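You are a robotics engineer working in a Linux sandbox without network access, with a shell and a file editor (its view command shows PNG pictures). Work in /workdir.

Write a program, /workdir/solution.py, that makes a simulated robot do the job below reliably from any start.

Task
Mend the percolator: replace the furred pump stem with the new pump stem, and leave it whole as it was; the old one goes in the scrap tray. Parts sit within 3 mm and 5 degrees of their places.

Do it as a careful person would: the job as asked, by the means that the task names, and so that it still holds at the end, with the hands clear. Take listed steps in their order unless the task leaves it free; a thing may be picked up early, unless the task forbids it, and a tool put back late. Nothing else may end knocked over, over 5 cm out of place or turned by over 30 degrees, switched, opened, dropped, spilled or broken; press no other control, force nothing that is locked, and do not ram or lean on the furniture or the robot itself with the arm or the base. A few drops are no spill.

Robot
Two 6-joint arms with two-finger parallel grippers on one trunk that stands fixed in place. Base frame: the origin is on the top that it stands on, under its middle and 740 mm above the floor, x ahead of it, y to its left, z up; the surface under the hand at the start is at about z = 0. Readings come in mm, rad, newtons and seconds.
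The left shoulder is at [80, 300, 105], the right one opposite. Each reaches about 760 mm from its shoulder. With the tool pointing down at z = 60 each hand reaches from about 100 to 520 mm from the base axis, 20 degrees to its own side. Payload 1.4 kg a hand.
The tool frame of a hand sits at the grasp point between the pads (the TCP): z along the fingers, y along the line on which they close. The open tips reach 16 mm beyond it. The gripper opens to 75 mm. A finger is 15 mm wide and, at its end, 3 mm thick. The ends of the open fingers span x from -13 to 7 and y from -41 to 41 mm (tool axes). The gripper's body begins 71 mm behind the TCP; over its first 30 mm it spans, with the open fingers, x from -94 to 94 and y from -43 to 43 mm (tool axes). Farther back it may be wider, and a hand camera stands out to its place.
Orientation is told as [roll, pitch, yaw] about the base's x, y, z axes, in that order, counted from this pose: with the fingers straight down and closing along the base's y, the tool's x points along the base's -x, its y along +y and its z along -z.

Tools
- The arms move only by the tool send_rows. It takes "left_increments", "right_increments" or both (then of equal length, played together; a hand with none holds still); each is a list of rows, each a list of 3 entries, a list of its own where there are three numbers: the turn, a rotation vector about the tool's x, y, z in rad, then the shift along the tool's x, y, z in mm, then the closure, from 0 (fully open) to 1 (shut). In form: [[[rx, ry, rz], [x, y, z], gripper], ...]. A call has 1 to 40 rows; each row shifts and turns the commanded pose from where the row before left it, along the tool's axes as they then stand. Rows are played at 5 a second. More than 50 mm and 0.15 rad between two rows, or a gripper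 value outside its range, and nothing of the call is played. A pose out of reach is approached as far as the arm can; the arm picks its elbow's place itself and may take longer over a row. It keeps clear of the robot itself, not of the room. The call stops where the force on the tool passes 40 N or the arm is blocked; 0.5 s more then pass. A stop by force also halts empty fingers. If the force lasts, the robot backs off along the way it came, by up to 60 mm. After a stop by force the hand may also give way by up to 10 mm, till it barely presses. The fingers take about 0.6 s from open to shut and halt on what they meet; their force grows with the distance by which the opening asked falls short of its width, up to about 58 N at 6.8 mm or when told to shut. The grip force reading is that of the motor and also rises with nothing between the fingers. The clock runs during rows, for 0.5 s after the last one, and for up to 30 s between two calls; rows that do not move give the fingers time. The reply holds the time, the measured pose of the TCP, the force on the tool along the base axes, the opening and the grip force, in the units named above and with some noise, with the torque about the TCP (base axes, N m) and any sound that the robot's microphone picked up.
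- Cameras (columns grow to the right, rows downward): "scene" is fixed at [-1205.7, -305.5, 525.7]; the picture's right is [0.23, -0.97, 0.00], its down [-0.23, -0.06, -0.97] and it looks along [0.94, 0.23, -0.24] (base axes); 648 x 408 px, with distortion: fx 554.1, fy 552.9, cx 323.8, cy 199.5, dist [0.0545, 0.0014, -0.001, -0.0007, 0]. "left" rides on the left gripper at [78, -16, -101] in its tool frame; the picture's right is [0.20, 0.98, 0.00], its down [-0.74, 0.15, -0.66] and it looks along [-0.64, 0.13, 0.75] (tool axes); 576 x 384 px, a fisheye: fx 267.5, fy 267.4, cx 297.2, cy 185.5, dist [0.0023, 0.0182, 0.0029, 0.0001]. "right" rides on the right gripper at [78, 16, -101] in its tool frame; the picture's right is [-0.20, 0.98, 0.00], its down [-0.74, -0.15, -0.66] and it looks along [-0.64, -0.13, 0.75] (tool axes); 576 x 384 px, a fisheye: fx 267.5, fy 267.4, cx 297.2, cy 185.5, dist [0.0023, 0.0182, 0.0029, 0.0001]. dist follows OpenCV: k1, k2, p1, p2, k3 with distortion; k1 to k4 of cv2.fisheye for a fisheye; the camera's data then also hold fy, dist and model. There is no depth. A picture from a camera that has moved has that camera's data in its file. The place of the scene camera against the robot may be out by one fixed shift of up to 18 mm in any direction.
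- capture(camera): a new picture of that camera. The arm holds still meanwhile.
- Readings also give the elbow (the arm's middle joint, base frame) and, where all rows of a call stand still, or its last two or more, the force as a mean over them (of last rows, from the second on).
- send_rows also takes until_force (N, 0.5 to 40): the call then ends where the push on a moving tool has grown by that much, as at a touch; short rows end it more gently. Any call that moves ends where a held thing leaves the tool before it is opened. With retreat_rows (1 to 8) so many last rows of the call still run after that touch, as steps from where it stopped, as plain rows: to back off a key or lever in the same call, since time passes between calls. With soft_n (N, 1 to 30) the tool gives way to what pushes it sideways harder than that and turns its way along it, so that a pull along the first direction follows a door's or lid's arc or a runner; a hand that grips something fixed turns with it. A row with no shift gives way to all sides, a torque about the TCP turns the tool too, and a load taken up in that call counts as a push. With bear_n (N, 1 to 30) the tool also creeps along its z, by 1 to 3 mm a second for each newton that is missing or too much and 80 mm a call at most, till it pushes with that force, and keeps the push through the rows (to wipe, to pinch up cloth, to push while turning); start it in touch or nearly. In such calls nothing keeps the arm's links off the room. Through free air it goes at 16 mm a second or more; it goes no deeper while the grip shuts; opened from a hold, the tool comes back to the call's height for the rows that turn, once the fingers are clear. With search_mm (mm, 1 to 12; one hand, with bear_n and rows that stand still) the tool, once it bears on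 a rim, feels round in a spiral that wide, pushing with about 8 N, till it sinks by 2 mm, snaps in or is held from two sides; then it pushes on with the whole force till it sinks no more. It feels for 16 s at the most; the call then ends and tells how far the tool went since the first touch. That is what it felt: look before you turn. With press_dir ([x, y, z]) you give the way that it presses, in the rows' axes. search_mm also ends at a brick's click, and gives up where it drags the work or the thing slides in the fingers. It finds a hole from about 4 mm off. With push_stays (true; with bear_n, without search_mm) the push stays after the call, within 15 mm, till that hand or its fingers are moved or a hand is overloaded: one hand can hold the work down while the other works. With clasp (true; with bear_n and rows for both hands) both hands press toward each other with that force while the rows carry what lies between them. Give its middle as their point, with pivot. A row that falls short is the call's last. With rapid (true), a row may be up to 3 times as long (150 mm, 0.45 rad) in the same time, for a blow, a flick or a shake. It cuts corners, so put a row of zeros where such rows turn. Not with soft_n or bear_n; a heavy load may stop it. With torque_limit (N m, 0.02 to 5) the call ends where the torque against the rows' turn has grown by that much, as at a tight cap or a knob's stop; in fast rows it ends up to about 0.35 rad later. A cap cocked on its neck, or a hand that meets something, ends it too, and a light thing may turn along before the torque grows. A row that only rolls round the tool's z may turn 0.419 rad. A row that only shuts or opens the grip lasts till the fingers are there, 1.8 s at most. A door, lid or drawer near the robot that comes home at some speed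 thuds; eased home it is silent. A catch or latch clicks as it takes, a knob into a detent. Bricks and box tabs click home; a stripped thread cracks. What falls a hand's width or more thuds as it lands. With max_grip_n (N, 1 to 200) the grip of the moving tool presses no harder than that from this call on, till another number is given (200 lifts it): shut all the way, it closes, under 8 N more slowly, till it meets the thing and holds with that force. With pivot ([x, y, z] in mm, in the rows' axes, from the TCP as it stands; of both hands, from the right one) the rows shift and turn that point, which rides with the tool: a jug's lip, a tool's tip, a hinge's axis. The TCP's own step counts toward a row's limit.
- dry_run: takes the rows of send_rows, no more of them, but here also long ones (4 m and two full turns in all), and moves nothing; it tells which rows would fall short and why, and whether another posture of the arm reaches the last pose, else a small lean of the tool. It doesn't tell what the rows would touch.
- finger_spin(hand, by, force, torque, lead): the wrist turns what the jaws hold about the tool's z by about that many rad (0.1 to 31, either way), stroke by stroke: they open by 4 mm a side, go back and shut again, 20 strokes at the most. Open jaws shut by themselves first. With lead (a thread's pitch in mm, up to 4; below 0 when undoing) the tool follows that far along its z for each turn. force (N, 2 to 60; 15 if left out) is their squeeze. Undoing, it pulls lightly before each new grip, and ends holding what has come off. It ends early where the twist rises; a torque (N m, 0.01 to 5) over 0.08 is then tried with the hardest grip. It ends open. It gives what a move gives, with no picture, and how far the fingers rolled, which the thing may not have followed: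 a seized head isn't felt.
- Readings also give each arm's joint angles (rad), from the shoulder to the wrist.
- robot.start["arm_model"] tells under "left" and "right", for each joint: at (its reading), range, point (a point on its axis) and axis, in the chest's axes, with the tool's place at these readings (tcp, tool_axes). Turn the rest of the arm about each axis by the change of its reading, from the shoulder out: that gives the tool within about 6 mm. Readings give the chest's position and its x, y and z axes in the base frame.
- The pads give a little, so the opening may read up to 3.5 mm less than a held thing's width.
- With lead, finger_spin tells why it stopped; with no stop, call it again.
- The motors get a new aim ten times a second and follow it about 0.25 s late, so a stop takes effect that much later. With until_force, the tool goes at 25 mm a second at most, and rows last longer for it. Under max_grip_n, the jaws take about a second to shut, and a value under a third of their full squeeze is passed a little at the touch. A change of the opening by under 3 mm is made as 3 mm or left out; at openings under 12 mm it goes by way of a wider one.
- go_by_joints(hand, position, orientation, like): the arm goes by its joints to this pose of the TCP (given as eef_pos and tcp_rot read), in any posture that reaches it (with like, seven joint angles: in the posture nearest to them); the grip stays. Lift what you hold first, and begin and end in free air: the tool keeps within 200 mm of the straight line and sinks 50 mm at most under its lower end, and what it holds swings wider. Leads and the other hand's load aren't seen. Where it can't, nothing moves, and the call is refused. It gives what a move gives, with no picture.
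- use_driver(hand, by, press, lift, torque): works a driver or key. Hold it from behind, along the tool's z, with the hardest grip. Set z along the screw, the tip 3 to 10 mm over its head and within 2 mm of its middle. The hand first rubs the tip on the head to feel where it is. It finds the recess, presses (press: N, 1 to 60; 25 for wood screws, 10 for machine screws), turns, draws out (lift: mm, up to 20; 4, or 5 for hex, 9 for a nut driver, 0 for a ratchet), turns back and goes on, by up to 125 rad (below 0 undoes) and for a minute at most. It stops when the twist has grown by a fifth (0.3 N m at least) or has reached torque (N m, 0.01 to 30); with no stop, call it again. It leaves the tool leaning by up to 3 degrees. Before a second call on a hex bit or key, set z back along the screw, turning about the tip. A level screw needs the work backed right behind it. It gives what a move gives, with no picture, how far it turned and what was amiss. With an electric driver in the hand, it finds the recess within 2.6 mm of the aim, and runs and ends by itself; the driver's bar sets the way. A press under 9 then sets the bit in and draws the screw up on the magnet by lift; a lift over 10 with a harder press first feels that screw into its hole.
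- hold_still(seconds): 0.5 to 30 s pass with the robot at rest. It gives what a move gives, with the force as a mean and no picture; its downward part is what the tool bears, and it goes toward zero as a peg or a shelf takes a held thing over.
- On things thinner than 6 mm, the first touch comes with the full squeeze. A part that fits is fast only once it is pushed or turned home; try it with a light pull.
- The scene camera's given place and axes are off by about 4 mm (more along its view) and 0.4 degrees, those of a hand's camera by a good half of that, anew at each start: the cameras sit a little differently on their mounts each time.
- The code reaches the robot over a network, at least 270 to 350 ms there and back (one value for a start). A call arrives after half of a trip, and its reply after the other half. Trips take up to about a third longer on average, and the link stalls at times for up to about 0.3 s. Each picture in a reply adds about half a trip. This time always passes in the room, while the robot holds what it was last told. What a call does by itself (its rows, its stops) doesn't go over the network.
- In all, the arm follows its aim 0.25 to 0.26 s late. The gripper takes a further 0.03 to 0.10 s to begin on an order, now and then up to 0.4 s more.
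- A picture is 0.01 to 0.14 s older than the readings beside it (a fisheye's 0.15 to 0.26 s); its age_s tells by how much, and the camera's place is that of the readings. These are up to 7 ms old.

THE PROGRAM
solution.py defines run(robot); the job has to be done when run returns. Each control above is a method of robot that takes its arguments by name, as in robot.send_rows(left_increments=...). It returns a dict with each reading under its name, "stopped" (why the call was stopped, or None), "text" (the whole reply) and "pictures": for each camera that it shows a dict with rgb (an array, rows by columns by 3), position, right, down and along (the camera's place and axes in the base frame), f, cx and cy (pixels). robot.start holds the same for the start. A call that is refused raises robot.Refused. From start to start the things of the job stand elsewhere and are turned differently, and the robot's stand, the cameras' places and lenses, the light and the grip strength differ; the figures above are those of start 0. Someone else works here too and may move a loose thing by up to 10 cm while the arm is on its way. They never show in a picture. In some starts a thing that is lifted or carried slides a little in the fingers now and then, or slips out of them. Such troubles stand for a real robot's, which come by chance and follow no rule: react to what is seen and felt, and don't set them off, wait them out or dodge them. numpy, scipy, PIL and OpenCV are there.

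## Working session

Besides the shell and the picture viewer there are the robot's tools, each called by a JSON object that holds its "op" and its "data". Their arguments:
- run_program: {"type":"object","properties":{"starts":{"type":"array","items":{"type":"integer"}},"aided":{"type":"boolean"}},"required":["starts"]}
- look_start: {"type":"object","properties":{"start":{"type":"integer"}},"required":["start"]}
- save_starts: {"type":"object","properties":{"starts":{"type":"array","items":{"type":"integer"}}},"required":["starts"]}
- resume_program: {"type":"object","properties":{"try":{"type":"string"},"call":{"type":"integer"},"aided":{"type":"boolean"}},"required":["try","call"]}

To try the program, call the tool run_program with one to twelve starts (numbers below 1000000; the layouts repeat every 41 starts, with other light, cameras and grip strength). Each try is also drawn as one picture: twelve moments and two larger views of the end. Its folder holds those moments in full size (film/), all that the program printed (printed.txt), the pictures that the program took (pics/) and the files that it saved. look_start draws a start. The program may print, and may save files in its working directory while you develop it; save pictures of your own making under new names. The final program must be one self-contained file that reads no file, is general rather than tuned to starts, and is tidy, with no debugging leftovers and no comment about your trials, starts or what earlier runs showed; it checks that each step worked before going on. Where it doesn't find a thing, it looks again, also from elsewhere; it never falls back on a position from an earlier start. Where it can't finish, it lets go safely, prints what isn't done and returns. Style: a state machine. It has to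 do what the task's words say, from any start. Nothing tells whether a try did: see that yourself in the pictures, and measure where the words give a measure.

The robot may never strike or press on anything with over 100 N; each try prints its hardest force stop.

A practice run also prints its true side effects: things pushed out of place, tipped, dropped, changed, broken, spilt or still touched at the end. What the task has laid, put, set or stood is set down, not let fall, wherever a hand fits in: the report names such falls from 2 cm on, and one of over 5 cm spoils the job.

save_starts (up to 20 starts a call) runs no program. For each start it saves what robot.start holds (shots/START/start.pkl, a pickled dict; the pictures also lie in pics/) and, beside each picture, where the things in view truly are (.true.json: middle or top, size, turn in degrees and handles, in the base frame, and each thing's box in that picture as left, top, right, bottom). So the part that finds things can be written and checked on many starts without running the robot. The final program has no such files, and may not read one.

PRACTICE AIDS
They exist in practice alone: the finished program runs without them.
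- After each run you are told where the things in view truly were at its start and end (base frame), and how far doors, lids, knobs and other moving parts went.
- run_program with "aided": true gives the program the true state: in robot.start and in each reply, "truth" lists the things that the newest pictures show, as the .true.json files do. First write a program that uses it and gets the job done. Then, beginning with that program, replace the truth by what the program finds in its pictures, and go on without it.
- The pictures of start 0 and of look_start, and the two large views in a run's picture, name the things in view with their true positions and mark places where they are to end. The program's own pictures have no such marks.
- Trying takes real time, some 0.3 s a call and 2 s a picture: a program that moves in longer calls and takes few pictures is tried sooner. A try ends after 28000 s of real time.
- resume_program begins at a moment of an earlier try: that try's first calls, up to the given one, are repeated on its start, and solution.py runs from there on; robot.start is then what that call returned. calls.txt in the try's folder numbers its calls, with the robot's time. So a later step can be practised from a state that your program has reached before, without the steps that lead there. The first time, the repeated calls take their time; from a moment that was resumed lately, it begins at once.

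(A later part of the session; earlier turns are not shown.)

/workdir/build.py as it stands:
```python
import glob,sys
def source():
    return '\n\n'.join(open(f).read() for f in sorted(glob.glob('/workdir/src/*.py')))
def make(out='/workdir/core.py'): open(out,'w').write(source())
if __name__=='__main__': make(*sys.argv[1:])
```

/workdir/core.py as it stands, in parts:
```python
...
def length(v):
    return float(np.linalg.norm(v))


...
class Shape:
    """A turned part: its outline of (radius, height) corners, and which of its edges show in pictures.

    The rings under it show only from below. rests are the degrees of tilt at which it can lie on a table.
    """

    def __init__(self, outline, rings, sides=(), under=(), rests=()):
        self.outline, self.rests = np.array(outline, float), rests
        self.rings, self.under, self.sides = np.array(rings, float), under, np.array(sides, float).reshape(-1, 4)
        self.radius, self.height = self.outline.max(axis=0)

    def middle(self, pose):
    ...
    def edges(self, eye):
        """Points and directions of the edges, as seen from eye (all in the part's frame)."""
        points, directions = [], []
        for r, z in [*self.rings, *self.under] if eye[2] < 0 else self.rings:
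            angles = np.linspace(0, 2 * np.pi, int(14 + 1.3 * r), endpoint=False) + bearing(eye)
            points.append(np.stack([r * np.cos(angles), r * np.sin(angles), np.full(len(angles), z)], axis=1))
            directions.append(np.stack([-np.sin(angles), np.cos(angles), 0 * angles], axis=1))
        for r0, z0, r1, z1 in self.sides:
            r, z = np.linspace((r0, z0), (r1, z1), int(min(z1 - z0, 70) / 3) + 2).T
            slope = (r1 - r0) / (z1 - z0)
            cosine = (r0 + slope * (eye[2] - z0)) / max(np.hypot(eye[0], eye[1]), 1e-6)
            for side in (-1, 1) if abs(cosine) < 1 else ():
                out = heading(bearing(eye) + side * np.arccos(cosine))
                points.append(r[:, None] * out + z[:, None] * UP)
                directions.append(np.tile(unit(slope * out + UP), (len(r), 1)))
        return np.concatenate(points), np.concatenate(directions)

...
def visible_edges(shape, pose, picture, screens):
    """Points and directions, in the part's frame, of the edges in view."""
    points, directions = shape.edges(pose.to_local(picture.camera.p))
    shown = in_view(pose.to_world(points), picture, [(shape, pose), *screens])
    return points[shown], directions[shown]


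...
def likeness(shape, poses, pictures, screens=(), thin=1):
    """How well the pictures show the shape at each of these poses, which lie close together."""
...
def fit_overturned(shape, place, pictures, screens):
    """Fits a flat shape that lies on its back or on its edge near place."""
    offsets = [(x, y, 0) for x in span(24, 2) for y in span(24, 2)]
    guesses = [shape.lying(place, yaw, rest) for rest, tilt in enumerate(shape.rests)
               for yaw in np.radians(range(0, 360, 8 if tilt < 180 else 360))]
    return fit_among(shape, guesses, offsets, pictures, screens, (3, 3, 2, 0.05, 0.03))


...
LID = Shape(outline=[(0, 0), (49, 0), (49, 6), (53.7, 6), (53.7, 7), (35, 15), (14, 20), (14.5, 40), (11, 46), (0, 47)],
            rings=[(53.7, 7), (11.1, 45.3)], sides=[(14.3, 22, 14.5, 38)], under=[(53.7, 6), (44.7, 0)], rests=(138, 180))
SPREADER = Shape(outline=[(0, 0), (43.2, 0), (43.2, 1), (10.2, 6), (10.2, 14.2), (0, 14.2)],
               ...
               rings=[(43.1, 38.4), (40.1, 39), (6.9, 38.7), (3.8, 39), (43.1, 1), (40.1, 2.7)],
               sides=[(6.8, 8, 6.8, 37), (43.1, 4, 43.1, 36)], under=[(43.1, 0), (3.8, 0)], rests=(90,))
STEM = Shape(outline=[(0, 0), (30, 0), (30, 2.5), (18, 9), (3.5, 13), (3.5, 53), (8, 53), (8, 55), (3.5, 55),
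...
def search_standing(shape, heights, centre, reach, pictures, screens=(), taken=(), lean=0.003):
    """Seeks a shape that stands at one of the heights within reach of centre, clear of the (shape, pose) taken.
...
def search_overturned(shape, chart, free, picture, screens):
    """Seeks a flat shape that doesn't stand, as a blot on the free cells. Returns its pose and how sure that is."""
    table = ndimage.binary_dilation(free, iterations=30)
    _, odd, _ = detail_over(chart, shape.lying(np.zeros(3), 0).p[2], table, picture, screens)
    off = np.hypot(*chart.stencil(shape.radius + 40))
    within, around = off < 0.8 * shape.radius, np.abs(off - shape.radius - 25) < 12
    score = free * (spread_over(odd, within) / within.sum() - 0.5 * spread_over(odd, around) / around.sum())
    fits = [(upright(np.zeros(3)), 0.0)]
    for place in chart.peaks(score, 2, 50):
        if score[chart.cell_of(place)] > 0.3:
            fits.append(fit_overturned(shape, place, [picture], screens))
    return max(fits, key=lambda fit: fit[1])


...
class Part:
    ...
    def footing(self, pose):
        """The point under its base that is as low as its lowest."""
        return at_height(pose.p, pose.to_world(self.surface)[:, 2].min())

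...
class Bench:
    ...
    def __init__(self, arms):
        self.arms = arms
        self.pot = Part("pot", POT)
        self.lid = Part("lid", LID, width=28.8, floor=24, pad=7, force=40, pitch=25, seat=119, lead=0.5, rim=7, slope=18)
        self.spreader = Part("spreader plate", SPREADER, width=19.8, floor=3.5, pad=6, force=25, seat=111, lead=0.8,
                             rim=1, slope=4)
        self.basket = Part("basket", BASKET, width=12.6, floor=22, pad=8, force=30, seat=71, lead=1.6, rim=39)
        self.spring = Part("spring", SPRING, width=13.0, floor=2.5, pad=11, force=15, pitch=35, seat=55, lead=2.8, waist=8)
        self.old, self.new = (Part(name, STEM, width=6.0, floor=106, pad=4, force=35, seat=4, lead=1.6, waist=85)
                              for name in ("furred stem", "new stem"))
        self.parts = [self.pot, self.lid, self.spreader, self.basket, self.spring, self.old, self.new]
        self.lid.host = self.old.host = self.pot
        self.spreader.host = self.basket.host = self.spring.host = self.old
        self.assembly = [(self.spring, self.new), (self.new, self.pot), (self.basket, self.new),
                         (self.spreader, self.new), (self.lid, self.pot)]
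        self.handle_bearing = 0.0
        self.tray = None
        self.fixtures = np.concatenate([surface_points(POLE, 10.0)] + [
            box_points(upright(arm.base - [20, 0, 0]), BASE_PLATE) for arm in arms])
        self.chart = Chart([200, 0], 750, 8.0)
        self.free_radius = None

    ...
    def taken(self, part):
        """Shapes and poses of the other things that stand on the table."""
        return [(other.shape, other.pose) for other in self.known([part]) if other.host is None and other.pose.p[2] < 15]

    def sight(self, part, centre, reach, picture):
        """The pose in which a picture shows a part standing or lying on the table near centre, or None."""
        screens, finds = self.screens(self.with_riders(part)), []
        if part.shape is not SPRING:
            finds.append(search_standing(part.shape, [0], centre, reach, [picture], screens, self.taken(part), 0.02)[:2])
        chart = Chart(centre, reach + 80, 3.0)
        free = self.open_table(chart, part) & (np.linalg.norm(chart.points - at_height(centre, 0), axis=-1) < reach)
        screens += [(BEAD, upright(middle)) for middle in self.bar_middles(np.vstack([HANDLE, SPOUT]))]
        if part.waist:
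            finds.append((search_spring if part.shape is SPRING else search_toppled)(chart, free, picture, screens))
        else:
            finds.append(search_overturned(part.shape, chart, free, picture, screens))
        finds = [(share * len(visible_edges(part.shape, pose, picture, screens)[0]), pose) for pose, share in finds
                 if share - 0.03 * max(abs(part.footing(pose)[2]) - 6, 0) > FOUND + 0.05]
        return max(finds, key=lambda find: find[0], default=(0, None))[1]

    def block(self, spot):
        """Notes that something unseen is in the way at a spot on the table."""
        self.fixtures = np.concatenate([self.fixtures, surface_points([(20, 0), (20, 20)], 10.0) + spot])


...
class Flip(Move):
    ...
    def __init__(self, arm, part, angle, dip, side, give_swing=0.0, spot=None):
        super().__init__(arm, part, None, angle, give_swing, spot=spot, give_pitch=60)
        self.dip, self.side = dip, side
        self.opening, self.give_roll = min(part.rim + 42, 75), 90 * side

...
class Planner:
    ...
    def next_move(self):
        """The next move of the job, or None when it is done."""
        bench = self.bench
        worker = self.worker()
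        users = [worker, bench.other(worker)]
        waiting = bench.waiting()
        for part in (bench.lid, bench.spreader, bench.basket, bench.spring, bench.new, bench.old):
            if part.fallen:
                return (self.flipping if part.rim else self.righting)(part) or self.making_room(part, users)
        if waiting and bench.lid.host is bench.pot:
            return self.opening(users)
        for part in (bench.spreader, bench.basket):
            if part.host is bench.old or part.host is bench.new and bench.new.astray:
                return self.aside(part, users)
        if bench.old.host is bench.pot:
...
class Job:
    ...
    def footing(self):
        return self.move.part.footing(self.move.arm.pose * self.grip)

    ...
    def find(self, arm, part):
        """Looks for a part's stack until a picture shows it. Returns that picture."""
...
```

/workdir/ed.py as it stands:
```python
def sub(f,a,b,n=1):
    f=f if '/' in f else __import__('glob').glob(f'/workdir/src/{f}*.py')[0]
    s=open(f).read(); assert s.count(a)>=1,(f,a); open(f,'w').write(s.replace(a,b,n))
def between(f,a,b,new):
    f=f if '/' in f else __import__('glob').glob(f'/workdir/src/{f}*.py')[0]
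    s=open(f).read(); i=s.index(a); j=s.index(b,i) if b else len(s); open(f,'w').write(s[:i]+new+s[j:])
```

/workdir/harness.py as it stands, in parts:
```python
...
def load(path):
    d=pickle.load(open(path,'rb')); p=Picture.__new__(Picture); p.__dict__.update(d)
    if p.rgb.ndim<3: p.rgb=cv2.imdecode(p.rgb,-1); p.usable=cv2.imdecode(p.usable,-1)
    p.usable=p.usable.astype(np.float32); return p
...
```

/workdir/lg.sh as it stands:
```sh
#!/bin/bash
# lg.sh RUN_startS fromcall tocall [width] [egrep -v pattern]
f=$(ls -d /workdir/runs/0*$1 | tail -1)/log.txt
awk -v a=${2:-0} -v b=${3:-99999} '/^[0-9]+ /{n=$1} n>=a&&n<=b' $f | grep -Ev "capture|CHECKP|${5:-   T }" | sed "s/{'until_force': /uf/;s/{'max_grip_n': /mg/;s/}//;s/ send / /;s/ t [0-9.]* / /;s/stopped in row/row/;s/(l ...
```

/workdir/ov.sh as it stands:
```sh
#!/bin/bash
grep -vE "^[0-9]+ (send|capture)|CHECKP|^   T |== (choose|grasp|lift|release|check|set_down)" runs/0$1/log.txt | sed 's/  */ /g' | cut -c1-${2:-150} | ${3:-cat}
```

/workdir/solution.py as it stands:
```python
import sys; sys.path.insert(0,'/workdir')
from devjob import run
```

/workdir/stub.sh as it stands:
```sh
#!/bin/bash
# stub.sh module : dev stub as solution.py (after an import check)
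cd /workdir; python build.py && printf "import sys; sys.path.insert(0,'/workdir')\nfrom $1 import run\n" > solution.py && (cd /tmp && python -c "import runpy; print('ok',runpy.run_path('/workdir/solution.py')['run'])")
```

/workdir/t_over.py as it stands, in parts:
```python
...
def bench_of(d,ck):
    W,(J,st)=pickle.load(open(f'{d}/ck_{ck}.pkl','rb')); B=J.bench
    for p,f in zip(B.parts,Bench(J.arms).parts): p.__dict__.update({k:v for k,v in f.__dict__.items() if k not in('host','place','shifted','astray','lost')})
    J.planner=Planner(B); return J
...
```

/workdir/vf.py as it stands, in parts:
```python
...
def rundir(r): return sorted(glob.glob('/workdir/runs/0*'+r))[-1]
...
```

```bash
cd /workdir && cat > e_tmp.py <<'EOF'
from ed import *
sub('25','for r, z in [*self.rings, *self.under] if eye[2] < 0 else self.rings:','for r, z in self.under if self.under and eye[2] < 0 else self.rings:')
sub('25','The rings under it show only from below.','From below, the rings under show instead.')
sub('26','under=[(53.7, 6), (44.7, 0)]','under=[(53.7, 6.3), (44.7, 0)]')
sub('26','under=[(43.1, 0), (3.8, 0)]','under=[(43.1, 0), (3.8, 0), (43.1, 38.4)]')
sub('50','share - 0.03 * max(abs(part.footing(pose)[2]) - 6, 0)','share - 0.04 * max(abs(part.footing(pose)[2]) - 6, 0)')
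EOF
python e_tmp.py; ./stub.sh devjob
cat > t_x.py <<'EOF'
from t_over import *
def show(B,part,p,c):
    screens=B.screens([part]); o=[]
    for pose,q in (search_standing(part.shape,[0],c,30,[p],screens,B.taken(part),0.02)[:2],fit_overturned(part.shape,c,[p],screens)):
        n=len(visible_edges(part.shape,pose,p,screens)[0]); o.append('q %.2f n %d =%3.0f like %.2f foot %5.1f'%(q,n,q*n,likeness(part.shape,[pose],[p],screens)[0],part.footing(pose)[2]))
    print(part.name[:3],'d%.0f'%length(p.camera.p-c),' | '.join(o))
J=bench_of(rundir('45_start93'),223); B=J.bench
print('flipped')
for r,n in [('45_start93',n) for n in (225,229,239,243,253,255)]+[('46_start93',n) for n in (229,235)]: show(B,B.spreader,load(f'{rundir(r)}/p/{n}.pkl'),np.array([294,312,0.]))
J=bench_of(rundir('45_start109'),69); B=J.bench
for n in (71,81,95,111): show(B,B.lid,load(f'{rundir("45_start109")}/p/{n}.pkl'),np.array([362,300,0.]))
print('upright')
for run in ('45_start84','45_start85','45_start103','45_start104','45_start107','45_start111','45_start113'):
    d=rundir(run); cks=sorted(int(f[3:-4]) for f in os.listdir(d) if f.startswith('ck_')); J=bench_of(d,cks[2]); B=J.bench
    show(B,B.spreader,load(f'{d}/p/{cks[2]}.pkl'),B.spreader.pose.p)
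    if run<'45_start105':show(B,B.lid,load(f'{d}/p/{cks[1]}.pkl'),B.lid.pose.p)
EOF
python t_x.py
```

```text
ok <function run at 0x7fb9d0b54040>
flipped
spr d315 q 0.42 n 122 = 51 like 0.38 foot   5.0 | q 0.94 n 89 = 83 like 0.72 foot   2.7
spr d414 q 0.44 n 119 = 52 like 0.27 foot   1.8 | q 0.83 n 79 = 66 like 0.62 foot  -0.1
spr d287 q 0.36 n 120 = 43 like 0.34 foot   3.9 | q 0.85 n 81 = 69 like 0.74 foot   2.7
spr d383 q 0.51 n 122 = 62 like 0.38 foot   6.6 | q 0.90 n 89 = 80 like 0.68 foot  -0.1
spr d320 q 0.37 n 106 = 40 like 0.26 foot   1.7 | q 0.71 n 70 = 49 like 0.50 foot   0.2
spr d380 q 0.42 n 122 = 51 like 0.33 foot   4.5 | q 0.93 n 89 = 82 like 0.69 foot   2.1
spr d289 q 0.54 n 122 = 65 like 0.49 foot  10.7 | q 0.89 n 89 = 80 like 0.75 foot   2.3
spr d165 q 0.32 n 122 = 39 like 0.17 foot   3.7 | q 0.87 n 89 = 78 like 0.71 foot   0.7
lid d326 q 0.34 n 121 = 41 like 0.23 foot   1.4 | q 0.86 n 127 =109 like 0.58 foot  -3.4
lid d387 q 0.33 n 117 = 38 like 0.22 foot  -0.5 | q 0.74 n 125 = 92 like 0.54 foot  -1.6
lid d293 q 0.32 n 121 = 39 like 0.19 foot   0.0 | q 0.86 n 123 =106 like 0.55 foot   1.3
lid d389 q 0.36 n 93 = 33 like 0.24 foot  -1.4 | q 0.78 n 94 = 73 like 0.58 foot  -4.4
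upright
spr d320 q 0.91 n 122 =110 like 0.54 foot  -1.5 | q 0.68 n 89 = 61 like 0.50 foot  -8.2
spr d322 q 0.90 n 122 =110 like 0.59 foot  -1.3 | q 0.52 n 89 = 46 like 0.37 foot  -1.3
spr d325 q 0.83 n 122 =102 like 0.53 foot  -1.9 | q 0.70 n 89 = 62 like 0.48 foot  -8.6
lid d321 q 0.89 n 125 =112 like 0.61 foot  -1.2 | q 0.58 n 133 = 77 like 0.41 foot   0.6
spr d319 q 0.86 n 122 =105 like 0.55 foot   0.4 | q 0.82 n 89 = 73 like 0.52 foot  -8.4
lid d314 q 0.91 n 125 =113 like 0.62 foot   2.9 | q 0.57 n 135 = 77 like 0.42 foot   3.5
spr d318 q 0.90 n 122 =110 like 0.57 foot   3.1 | q 0.78 n 89 = 69 like 0.50 foot  -5.4
spr d318 q 0.89 n 122 =109 like 0.55 foot   0.0 | q 0.76 n 89 = 67 like 0.47 foot  -9.2
spr d321 q 0.87 n 122 =106 like 0.55 foot  -0.1 | q 0.68 n 89 = 61 like 0.48 foot  -5.8
```

```bash
cd /workdir && echo '{"ck":"runs/045_start84/ck_208.pkl","stop":3,"do":"drops((\"basket\",(520,330,58),45,112))"}' > conf.json
```

```text
(no output)
```

{"op": "resume_program", "data": {"try": "045_start84", "call": 208, "aided": true}}

```text
start 84: the program ran to its end; ended at 556 s after 40 calls; force stops 0; side effects: none; picture: runs/052_start84/film.png
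truly, at the start (base frame, mm): percolator pot middle [288.0, 59.0, 63.0], turned -61.0 degrees; new pump stem middle [74.0, -111.0, 69.0], turned 42.0 degrees; percolator lid middle [285.0, 65.0, 143.0], turned -61.0 degrees; perc scrap top [367.0, -269.0, 4.0], turned 36.0 degrees; scrap tray middle [367.0, -269.0, 14.0], turned 36.0 degrees; percolator leaflet middle [620.0, -65.0, 133.0], turned -97.0 degrees; coffee can middle [720.0, -500.0, 70.0], turned -100.0 degrees
truly, at the end (base frame, mm): percolator pot middle [285.0, 61.0, 63.0], turned -61.0 degrees; new pump stem middle [283.0, 68.0, 73.0], turned 55.0 degrees; grounds basket middle [283.0, 68.0, 95.0], turned -149.0 degrees; spreader plate middle [398.0, 483.0, 8.0], turned 8.0 degrees; percolator lid middle [256.0, 494.0, 24.0], turned 28.0 degrees; furred pump stem middle [419.0, 169.0, 69.0], turned -35.0 degrees; perc scrap top [367.0, -269.0, 4.0], turned 36.0 degrees; scrap tray middle [367.0, -269.0, 14.0], turned 36.0 degrees; percolator leaflet middle [620.0, -65.0, 133.0], turned -97.0 degrees
lift: forced
Not done: the spreader plate isn't seated on the new stem; the lid isn't seated on the pot; the furred stem isn't in the scrap tray
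```

```bash
cd /workdir && ./lg.sh 52_start84 220 260 150 | head -40
```

```text
220 l 2  [514.0,329.0,86.4] F [-2.4,-0.5,5.2] w 74.4 0.0
   ?? command off 3.0 deg,lag [ 0.8 -0.9  0.1]
!!  lift Slipped('forced')
== recover call 221
222 l 11 uf10 [513.6,328.8,194.2] F [0.3,-0.3,-1.2] w 74.7 0.1
== choose call 222
== seek call 222
223 l 22  [468.7,356.6,194.2] F [-0.7,-0.3,-1.1] w 74.7 0.1
   sight basket reach 450 [551.4 346.7  15.1] yaw 0 lean 0 | true ([554.0,350.0,20.0],0)
225 l 1  [473.4,359.8,194.7] F [-1.0,0.1,-1.6] w 74.7 0.1
227 l 5  [391.7,352.5,224.9] F [1.2,-0.1,1.5] w 74.7 0.0
   sight basket reach 30 [548.3 346.8  16.1] yaw 0 lean 0 | true ([554.0,350.0,20.0],0)
== choose call 228
== approach call 228 left basket -> new stem pitch 30  swings [-15.   0.]
229 l 3  [444.6,358.3,197.0] F [-1.5,-0.2,-1.2] w 74.7 0.0
   search_s BASKET [551.1 345.3  -5.5] lean [0. 0.] q 0.64 err [-2.9 -4.7 -5.5] tilt 0
== grasp call 230
231 l 9  [545.9,349.5,77.9] F [-0.1,0.6,0.3] w 74.7 0.1
   fit_stan BASKET [553.7 346.6  -7.2] lean [0.4 0. ] q 0.74 err [-0.3 -3.4 -7.2] tilt 0
233 l 1  [549.2,350.5,73.5] F [-0.6,0.4,-0.2] w 44.7 0.1
234 l 5 uf5 [549.0,350.5,44.4] F [0.6,-0.6,0.3] w 36.6 0.0
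235 l 4 mg30 [549.8,350.5,43.4] F [-0.2,0.0,-0.7] w 12.6 26.9
== lift call 235
236 l 6 uf8 [548.6,349.9,77.4] F [0.7,0.2,0.2] w 12.6 26.4
   fit_held BASKET [552.8 346.6  26.7] lean [ 1.1 -0. ] q 0.84 err [-0.2 -2.4 -6.3] tilt 0
== align call 237
238 l 31  [313.7,152.8,211.6] F [0.6,0.3,-0.3] w 12.6 26.6
240 l 16  [181.5,28.6,211.4] F [0.0,-0.4,1.5] w 12.6 26.8
   fit_held BASKET [191.   36.1 163. ] lean [ 0.1 -0.6] q 0.83 err [ 3.   3.1 -0. ] tilt 1
   fit_stan POT [279.4  70.2  -1.6] lean [ 1.2 -1. ] q 0.69 err [-2.7  3.9 -1.6] tilt 0
   fit_stan STEM [280.6  70.    2.4] lean [ 0.9 -0.1] q 0.58 err [-2.4  3.  -1.6] tilt 0
== seat call 241
   REL basket out 2.4 side 3.1 pitch 30 nudge 0
242 l 10  [277.4,65.2,200.7] F [-0.2,0.7,-1.6] w 12.6 26.5
243 l 3 uf5 [277.6,64.5,192.2] F [0.0,0.0,0.6] w 12.6 26.5
244 l 40 uf3 [278.3,65.4,121.0] F [-0.8,0.9,-0.5] w 12.6 27.2 row 39 TOUCH
   feel short 6.9
== release call 244
245 l 2  [278.1,65.2,121.1] F [0.1,0.5,-0.1] w 36.6 0.0
246 l 6  [277.2,68.1,179.6] F [-1.3,1.4,-0.1] w 36.6 0.0
```

```bash
cd /workdir && cat > e_tmp.py <<'EOF'
from ed import *
sub('26',', under=[(43.1, 0), (3.8, 0), (43.1, 38.4)], rests=(90,))',')')
sub('50',', lead=1.6, rim=39)',', lead=1.6)')
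sub('50','''        else:
            finds.append(search_overturned''','''        elif part.rim:
            finds.append(search_overturned''')
between('50','        finds = [(share * len(','    def block(','''        finds = [(share * len(visible_edges(part.shape, pose, picture, screens)[0]), pose)
                 for pose, share in finds if share > FOUND + 0.05]
        return max(finds, key=lambda find: find[0], default=(0, None))[1]

''')
sub('55','(bench.lid, bench.spreader, bench.basket, bench.spring, bench.new, bench.old)','(bench.lid, bench.spreader, bench.spring, bench.new, bench.old)')
sub('55','min(part.rim + 42, 75), 90 * side','part.rim + 42, 90 * side')
sub('25','"""Fits a flat shape that lies on its back or on its edge near place."""','"""Fits a flat shape that lies on its back near place."""')
sub('45','''"""Seeks a flat shape that doesn't stand, as a blot on the free cells.''','''"""Seeks a flat shape that lies on its back, as a blot on the free cells.''')
EOF
python e_tmp.py; ./stub.sh devjob; echo '{"ck":"runs/045_start84/ck_187.pkl","stop":9,"do":"drops((\"new stem\",(300,230,170),22,20))"}' > conf.json
```

```text
ok <function run at 0x7fbb6b4bc0e0>
```

{"op": "resume_program", "data": {"try": "045_start84", "call": 187, "aided": true}}

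```text
start 84: the program ran to its end; ended at 790 s after 189 calls; force stops 0; side effects: none; picture: runs/053_start84/film.png
truly, at the start (base frame, mm): percolator pot middle [288.0, 59.0, 63.0], turned -61.0 degrees; new pump stem middle [74.0, -111.0, 69.0], turned 42.0 degrees; percolator lid middle [285.0, 65.0, 143.0], turned -61.0 degrees; perc scrap top [367.0, -269.0, 4.0], turned 36.0 degrees; scrap tray middle [367.0, -269.0, 14.0], turned 36.0 degrees; percolator leaflet middle [620.0, -65.0, 133.0], turned -97.0 degrees; coffee can middle [720.0, -500.0, 70.0], turned -100.0 degrees
truly, at the end (base frame, mm): percolator pot middle [284.0, 61.0, 63.0], turned -62.0 degrees; percolator lid middle [282.0, 66.0, 143.0], turned -62.0 degrees; furred pump stem middle [362.0, -267.0, 73.0], turned -77.0 degrees; perc scrap top [367.0, -269.0, 4.0], turned 36.0 degrees; scrap tray middle [367.0, -269.0, 14.0], turned 36.0 degrees
lift: forced
The percolator is mended.
```

```bash
cd /workdir && ./ov.sh 53_start84 150 | head -70
```

```text
== approach call 187 left new stem -> pot pitch 35 swings [0. 0.]
 search_s STEM [154.4 -71.5 -1.2] lean [0. 0.] q 0.86 err [-0.6 1.5 -1.2] tilt 0
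 fit_stan STEM [156.5 -72.4 -3.4] lean [0.7 0.2] q 0.73 err [ 1.5 0.6 -3.4] tilt 0
 fit_held STEM [156.1 -70.1 33.3] lean [-0.2 0.4] q 0.85 err [3.1 2.9 0.3] tilt 1
!! lift Slipped('forced')
== recover call 202
== seek call 203
 sight new stem reach 450 [350.2 235.9 62.9] yaw 0 lean 0 | true ([351.0, 237.0, 69.0], 0)
 sight new stem reach 30 [352.9 238.5 62.1] yaw 0 lean 0 | true ([351.0, 237.0, 69.0], 0)
== approach call 211 left spring -> new stem pitch 35 swings [-15. -15.]
 search_s STEM [350.2 234.7 -5. ] lean [0. 0.] q 0.84 err [-0.8 -2.3 -5. ] tilt 0
 fit_stan STEM [351.1 235.7 -6.6] lean [0. 0.5] q 0.84 err [ 0.1 -1.3 -6.6] tilt 0
 fit_stan STEM [351.8 236.3 -6.3] lean [ 0.2 -0.8] q 0.70 err [ 0.8 -0.7 -6.3] tilt 0
 OFF new stem [-1.4 0. 0. ]
== align call 223
 fit_stan STEM [349.7 236.8 -5.4] lean [-0.6 0.5] q 0.77 err [-1.3 -0.2 -5.4] tilt 0
== seat call 227
 REL spring out 5.4 side 2.3 pitch 35 nudge 0
 feel short 6.1
 fit_stan STEM [352.4 237. -5.8] lean [0.5 0.2] q 0.91 err [ 0.4 -1. -5.8] tilt 0
 OFF new stem [-0. 0.4 0. ]
 search_s STEM [352. 236.9 -5.6] lean [0. 0.] q 0.87 err [ 0. -1.1 -5.6] tilt 0
== approach call 242 left new stem -> pot pitch 35 swings [-15. 0.]
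 search_s STEM [350.8 236.9 -3.9] lean [0. 0.] q 0.75 err [-1.2 -1.1 -3.9] tilt 0
 fit_stan STEM [352.1 236.7 -7.1] lean [0.1 0.3] q 0.79 err [ 0.1 -1.3 -7.1] tilt 0
 fit_held STEM [351.2 237.4 29. ] lean [-0. 0.3] q 0.80 err [ 0.2 0.4 -5. ] tilt 0
== align call 251
 fit_held STEM [202.8 45.3 134.9] lean [ 0.2 -0.3] q 0.82 err [ 3.8 3.3 -2.1] tilt 1
 fit_stan POT [278.8 71.1 -0.6] lean [ 1.7 -1.2] q 0.73 err [-3.3 4.8 -0.6] tilt 0
== seat call 255
 REL new out 1.9 side 3.6 pitch 35 nudge 0
 feel short 4.9
 search_s POT [280.9 68.6 -2.4] lean [0. 0.] q 0.90 err [-1.1 2.4 -2.4] tilt 0
 fit_stan STEM [281.9 70.1 1.3] lean [ 0.4 -0.1] q 0.49 err [-2.1 4.1 -2.7] tilt 0
== approach call 268 left basket -> new stem pitch 30 swings [0. 0.]
 search_s BASKET [332.9 316.4 -3.3] lean [0. 0.] q 0.66 err [-2.1 -3.6 -3.3] tilt 0
 fit_stan BASKET [335.1 318.5 -4.6] lean [ 0.3 -0. ] q 0.65 err [ 0.1 -1.5 -4.6] tilt 0
 fit_held BASKET [333.7 318.8 30.5] lean [1.1 0. ] q 0.85 err [-0.3 -1.2 -4.5] tilt 0
== align call 278
 fit_held BASKET [192.9 36.9 164.6] lean [ 0. -0.5] q 0.82 err [ 2.9 2.9 -0.4] tilt 1
 fit_stan POT [278.7 70.1 -1.8] lean [ 1.6 -1. ] q 0.61 err [-3.4 3.8 -1.8] tilt 0
 fit_stan STEM [280.3 68. 2.1] lean [ 1.1 -0.3] q 0.60 err [-3.7 2. -1.9] tilt 0
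== seat call 282
 REL basket out 1.5 side 4.9 pitch 30 nudge 0
 feel short 7.3
 search_s POT [281.5 68.3 -2.8] lean [0. 0.] q 0.92 err [-0.6 2. -2.8] tilt 0
 fit_stan BASKET [283.8 68. 72.8] lean [0.4 1.6] q 0.62 err [ 0.8 2. -2.2] tilt 0
== approach call 294 left spreader plate -> new stem pitch 30 swings [0. 0.]
 search_s SPREADER [396.6 477.2 -1.8] lean [0. 0.] q 0.89 err [-1.4 -5.8 -1.8] tilt 0
 fit_stan SPREADER [397.1 479.1 -3.9] lean [ 0.2 -0.2] q 0.84 err [-0.9 -3.9 -3.9] tilt 0
 fit_held SPREADER [396.1 479.2 30.5] lean [0.8 0.1] q 0.86 err [-0.9 -2.8 -3.5] tilt 0
== align call 304
 fit_held SPREADER [191.7 36.5 163.9] lean [ 0.4 -0. ] q 0.79 err [0.7 3.5 0.9] tilt 1
 fit_stan POT [280.2 69.8 -1.9] lean [ 0.9 -0.8] q 0.68 err [-1.9 3.6 -1.9] tilt 0
 fit_stan STEM [280.3 70.1 2.1] lean [ 1.1 -0.8] q 0.40 err [-2.7 4.1 -1.9] tilt 0
== seat call 308
 REL spreader out 0.6 side 2.7 pitch 30 nudge 0
 ?? command off 0.5 deg, lag [ 2.5 -5.5 0.8]
 ?? command off 0.5 deg, lag [ 2.5 -5.5 0.8]
 feel short 8.4
 search_s POT [282. 67.1 -3.2] lean [0. 0.] q 0.88 err [-0.1 0.9 -3.2] tilt 0
 fit_stan SPREADER [282.3 70. 115.1] lean [0.6 1.3] q 0.80 err [-1.7 4. 0.1] tilt 0
== approach call 320 left lid -> pot pitch 25 swings [0. 0.]
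 search_s LID [257.9 489.7 -2.9] lean [0. 0.] q 0.88 err [ 1.9 -4.3 -2.9] tilt 0
 fit_stan LID [257.9 490.7 -3.3] lean [ 0.4 -0. ] q 0.87 err [ 1.9 -3.3 -3.3] tilt 0
 fit_held LID [257.4 489.6 30.7] lean [1. 0.2] q 0.86 err [ 1.4 -3.4 -2.3] tilt 0
== align call 333
 fit_held LID [183.3 28. 163.9] lean [ 0.1 -0. ] q 0.84 err [ 3.3 3. -0.1] tilt 1
 fit_stan POT [280.5 69.5 -1.5] lean [ 0.8 -0.9] q 0.75 err [-1.6 3.2 -1.5] tilt 0
== seat call 337
```

```bash
cd /workdir && echo '{"ck":"runs/045_start84/ck_187.pkl","stop":6,"do":"drops((\"new stem\",(400,200,90),35,90))"}' > conf.json
```

```text
(no output)
```

{"op": "resume_program", "data": {"try": "045_start84", "call": 187, "aided": true}}

```text
start 84: the program ran to its end; ended at 549 s after 53 calls; force stops 0; side effects: none; picture: runs/054_start84/film.png
truly, at the start (base frame, mm): percolator pot middle [288.0, 59.0, 63.0], turned -61.0 degrees; new pump stem middle [74.0, -111.0, 69.0], turned 42.0 degrees; percolator lid middle [285.0, 65.0, 143.0], turned -61.0 degrees; perc scrap top [367.0, -269.0, 4.0], turned 36.0 degrees; scrap tray middle [367.0, -269.0, 14.0], turned 36.0 degrees; percolator leaflet middle [620.0, -65.0, 133.0], turned -97.0 degrees; coffee can middle [720.0, -500.0, 70.0], turned -100.0 degrees
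truly, at the end (base frame, mm): percolator pot middle [285.0, 61.0, 63.0], turned -61.0 degrees; new pump stem middle [431.0, 209.0, 16.0], turned -117.0 degrees; basket spring middle [404.0, 200.0, 10.0], turned -111.0 degrees; grounds basket middle [335.0, 320.0, 20.0], turned -16.0 degrees; spreader plate middle [398.0, 483.0, 8.0], turned 8.0 degrees; percolator lid middle [256.0, 494.0, 24.0], turned 28.0 degrees; furred pump stem middle [149.0, -69.0, 69.0], turned -91.0 degrees; perc scrap top [367.0, -269.0, 4.0], turned 36.0 degrees; scrap tray middle [367.0, -269.0, 14.0], turned 36.0 degrees; percolator leaflet middle [620.0, -65.0, 133.0], turned -97.0 degrees
lift: forced
grasp: the new stem isn't where it was
grasp: the new stem isn't where it was
Not done: the spring isn't seated on the new stem; the new stem isn't seated on the pot; the basket isn't seated on the new stem; the spreader plate isn't seated on the new stem; the lid isn't seated on the pot; the furred stem isn't in the scrap tray
```

```bash
cd /workdir && ./ov.sh 54_start84 150 | head -60
```

```text
== approach call 187 left new stem -> pot pitch 35 swings [0. 0.]
 search_s STEM [154.6 -71.8 -1.4] lean [0. 0.] q 0.83 err [-0.4 1.2 -1.4] tilt 0
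 fit_stan STEM [156.3 -71.3 -2.3] lean [0.7 0.2] q 0.73 err [ 1.3 1.7 -2.3] tilt 0
 fit_held STEM [155.1 -69.6 33.5] lean [0. 0.5] q 0.81 err [2.1 2.4 0.5] tilt 1
!! lift Slipped('forced')
== recover call 200
== seek call 201
 sight new stem reach 450 [424.7 208.4 18.5] yaw -164 lean 100 | true ([431.0, 207.0, 16.0], 101)
 sight new stem reach 30 [427.8 205.9 14.7] yaw -164 lean 99 | true ([431.0, 207.0, 16.0], 101)
== approach call 205 left furred stem -> [151.9 -68.4 0. ] pitch 30 swings [0. 0.]
 search_s STEM [415. 168.5 -3.3] lean [0. 0.] q 0.83 err [-4. -0.5 -3.3] tilt 0
 fit_stan STEM [417.8 167.9 -5.7] lean [0.2 0.2] q 0.82 err [-1.2 -1.1 -5.7] tilt 0
 fit_held STEM [419.1 167.7 28. ] lean [-0.8 0.2] q 0.85 err [ 1.1 -0.3 -6. ] tilt 0
 fit_held STEM [148.9 -65.5 43.4] lean [ 0.1 -0.2] q 0.91 err [ 1.9 4.5 -0.6] tilt 2
 feel short 21.6
 search_s STEM [148.6 -64.5 0.8] lean [0. 0.] q 0.90 err [-0.4 4.5 0.8] tilt 0
== approach call 224 left new stem -> [351.3 194.3 0. ] pitch 45 -35 swings [25.8 90. ]
 sight new stem reach 130 [425.1 207.7 14.6] yaw -165 lean 99 | true ([431.0, 209.0, 16.0], 101)
 sight new stem reach 30 - | true ([431.0, 209.0, 16.0], 101)
!! grasp Moved("the new stem isn't where it was")
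== recover call 229
== approach call 230 left new stem -> [351.3 194.3 0. ] pitch 45 -35 swings [25.8 90. ]
 sight new stem reach 130 [425.7 207.7 13.9] yaw -165 lean 99 | true ([431.0, 209.0, 16.0], 101)
 sight new stem reach 30 - | true ([431.0, 209.0, 16.0], 101)
!! grasp Moved("the new stem isn't where it was")
== recover call 235
== seek call 236
 sight new stem reach 450 [423.9 209.7 18.2] yaw -165 lean 99 | true ([431.0, 209.0, 16.0], 101)
 sight new stem reach 30 [425.8 207.4 15.7] yaw -165 lean 99 | true ([431.0, 209.0, 16.0], 101)
END 240 548.5
```

```bash
cd /workdir && ls && wc -l src/* && cat conf.json && cat stub.sh
```

```text
__pycache__
build.py
calset.pkl
calset2_0.pkl
calset2_1.pkl
cam.py
conf.json
core.py
dev.py
devjob.py
dims.py
e1.py
e2.py
e_tmp.py
ed.py
exp1.py
exp10.py
exp11.py
exp12.py
exp2.py
exp3.py
exp4.py
exp5.py
exp6.py
exp7.py
exp8.py
exp9.py
fit.py
good_023.py
good_039.py
harness.py
kin.py
lg.sh
mont.py
ov.sh
pics
reg.pkl
runs
sfm.py
shots
show.py
sl.sh
solution.py
springcalls.py
src
start0
stub.sh
t_15.py
t_bas.py
t_bias.py
t_body.py
t_c15.py
t_c16.py
t_cal.py
t_cal2.py
t_cal3.py
t_cal4.py
t_cal5.py
t_cal6.py
t_check.py
t_dims.py
t_dims2.py
t_flip.py
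t_fp.py
t_fr.py
t_grip.py
t_handle.py
t_held.py
t_ik.py
t_k.py
t_lean.py
t_level.py
t_lid.py
t_lie.py
t_map.py
t_meet.py
t_mod.py
t_mod2.py
t_mod3.py
t_nud.py
t_off.py
t_over.py
t_plan.py
t_plane.py
t_pot.py
t_pp.py
t_pp2.py
t_prep.py
t_probe.py
t_reg.py
t_reg2.py
t_rel.py
t_rel2.py
t_right.py
t_route.py
t_scale.py
t_scale2.py
t_search.py
t_seat.py
t_set.py
t_sight.py
t_slip.py
t_spr.py
t_tilt.py
t_touch.py
t_un.py
t_x.py
t_z.py
tab.py
tips.py
train.py
v
vf.py
view.py
vp.py
zoom.py
    38 src/00_head.py
   153 src/10_geometry.py
   198 src/20_pictures.py
   217 src/25_shapes.py
    23 src/26_parts.py
   155 src/30_arm.py
   131 src/40_room.py
   242 src/45_search.py
   212 src/50_bench.py
   326 src/55_plan.py
   671 src/60_job.py
  2366 total
{"ck":"runs/045_start84/ck_187.pkl","stop":6,"do":"drops((\"new stem\",(400,200,90),35,90))"}
#!/bin/bash
# stub.sh module : dev stub as solution.py (after an import check)
cd /workdir; python build.py && printf "import sys; sys.path.insert(0,'/workdir')\nfrom $1 import run\n" > solution.py && (cd /tmp && python -c "import runpy; print('ok',runpy.run_path('/workdir/solution.py')['run'])")
```

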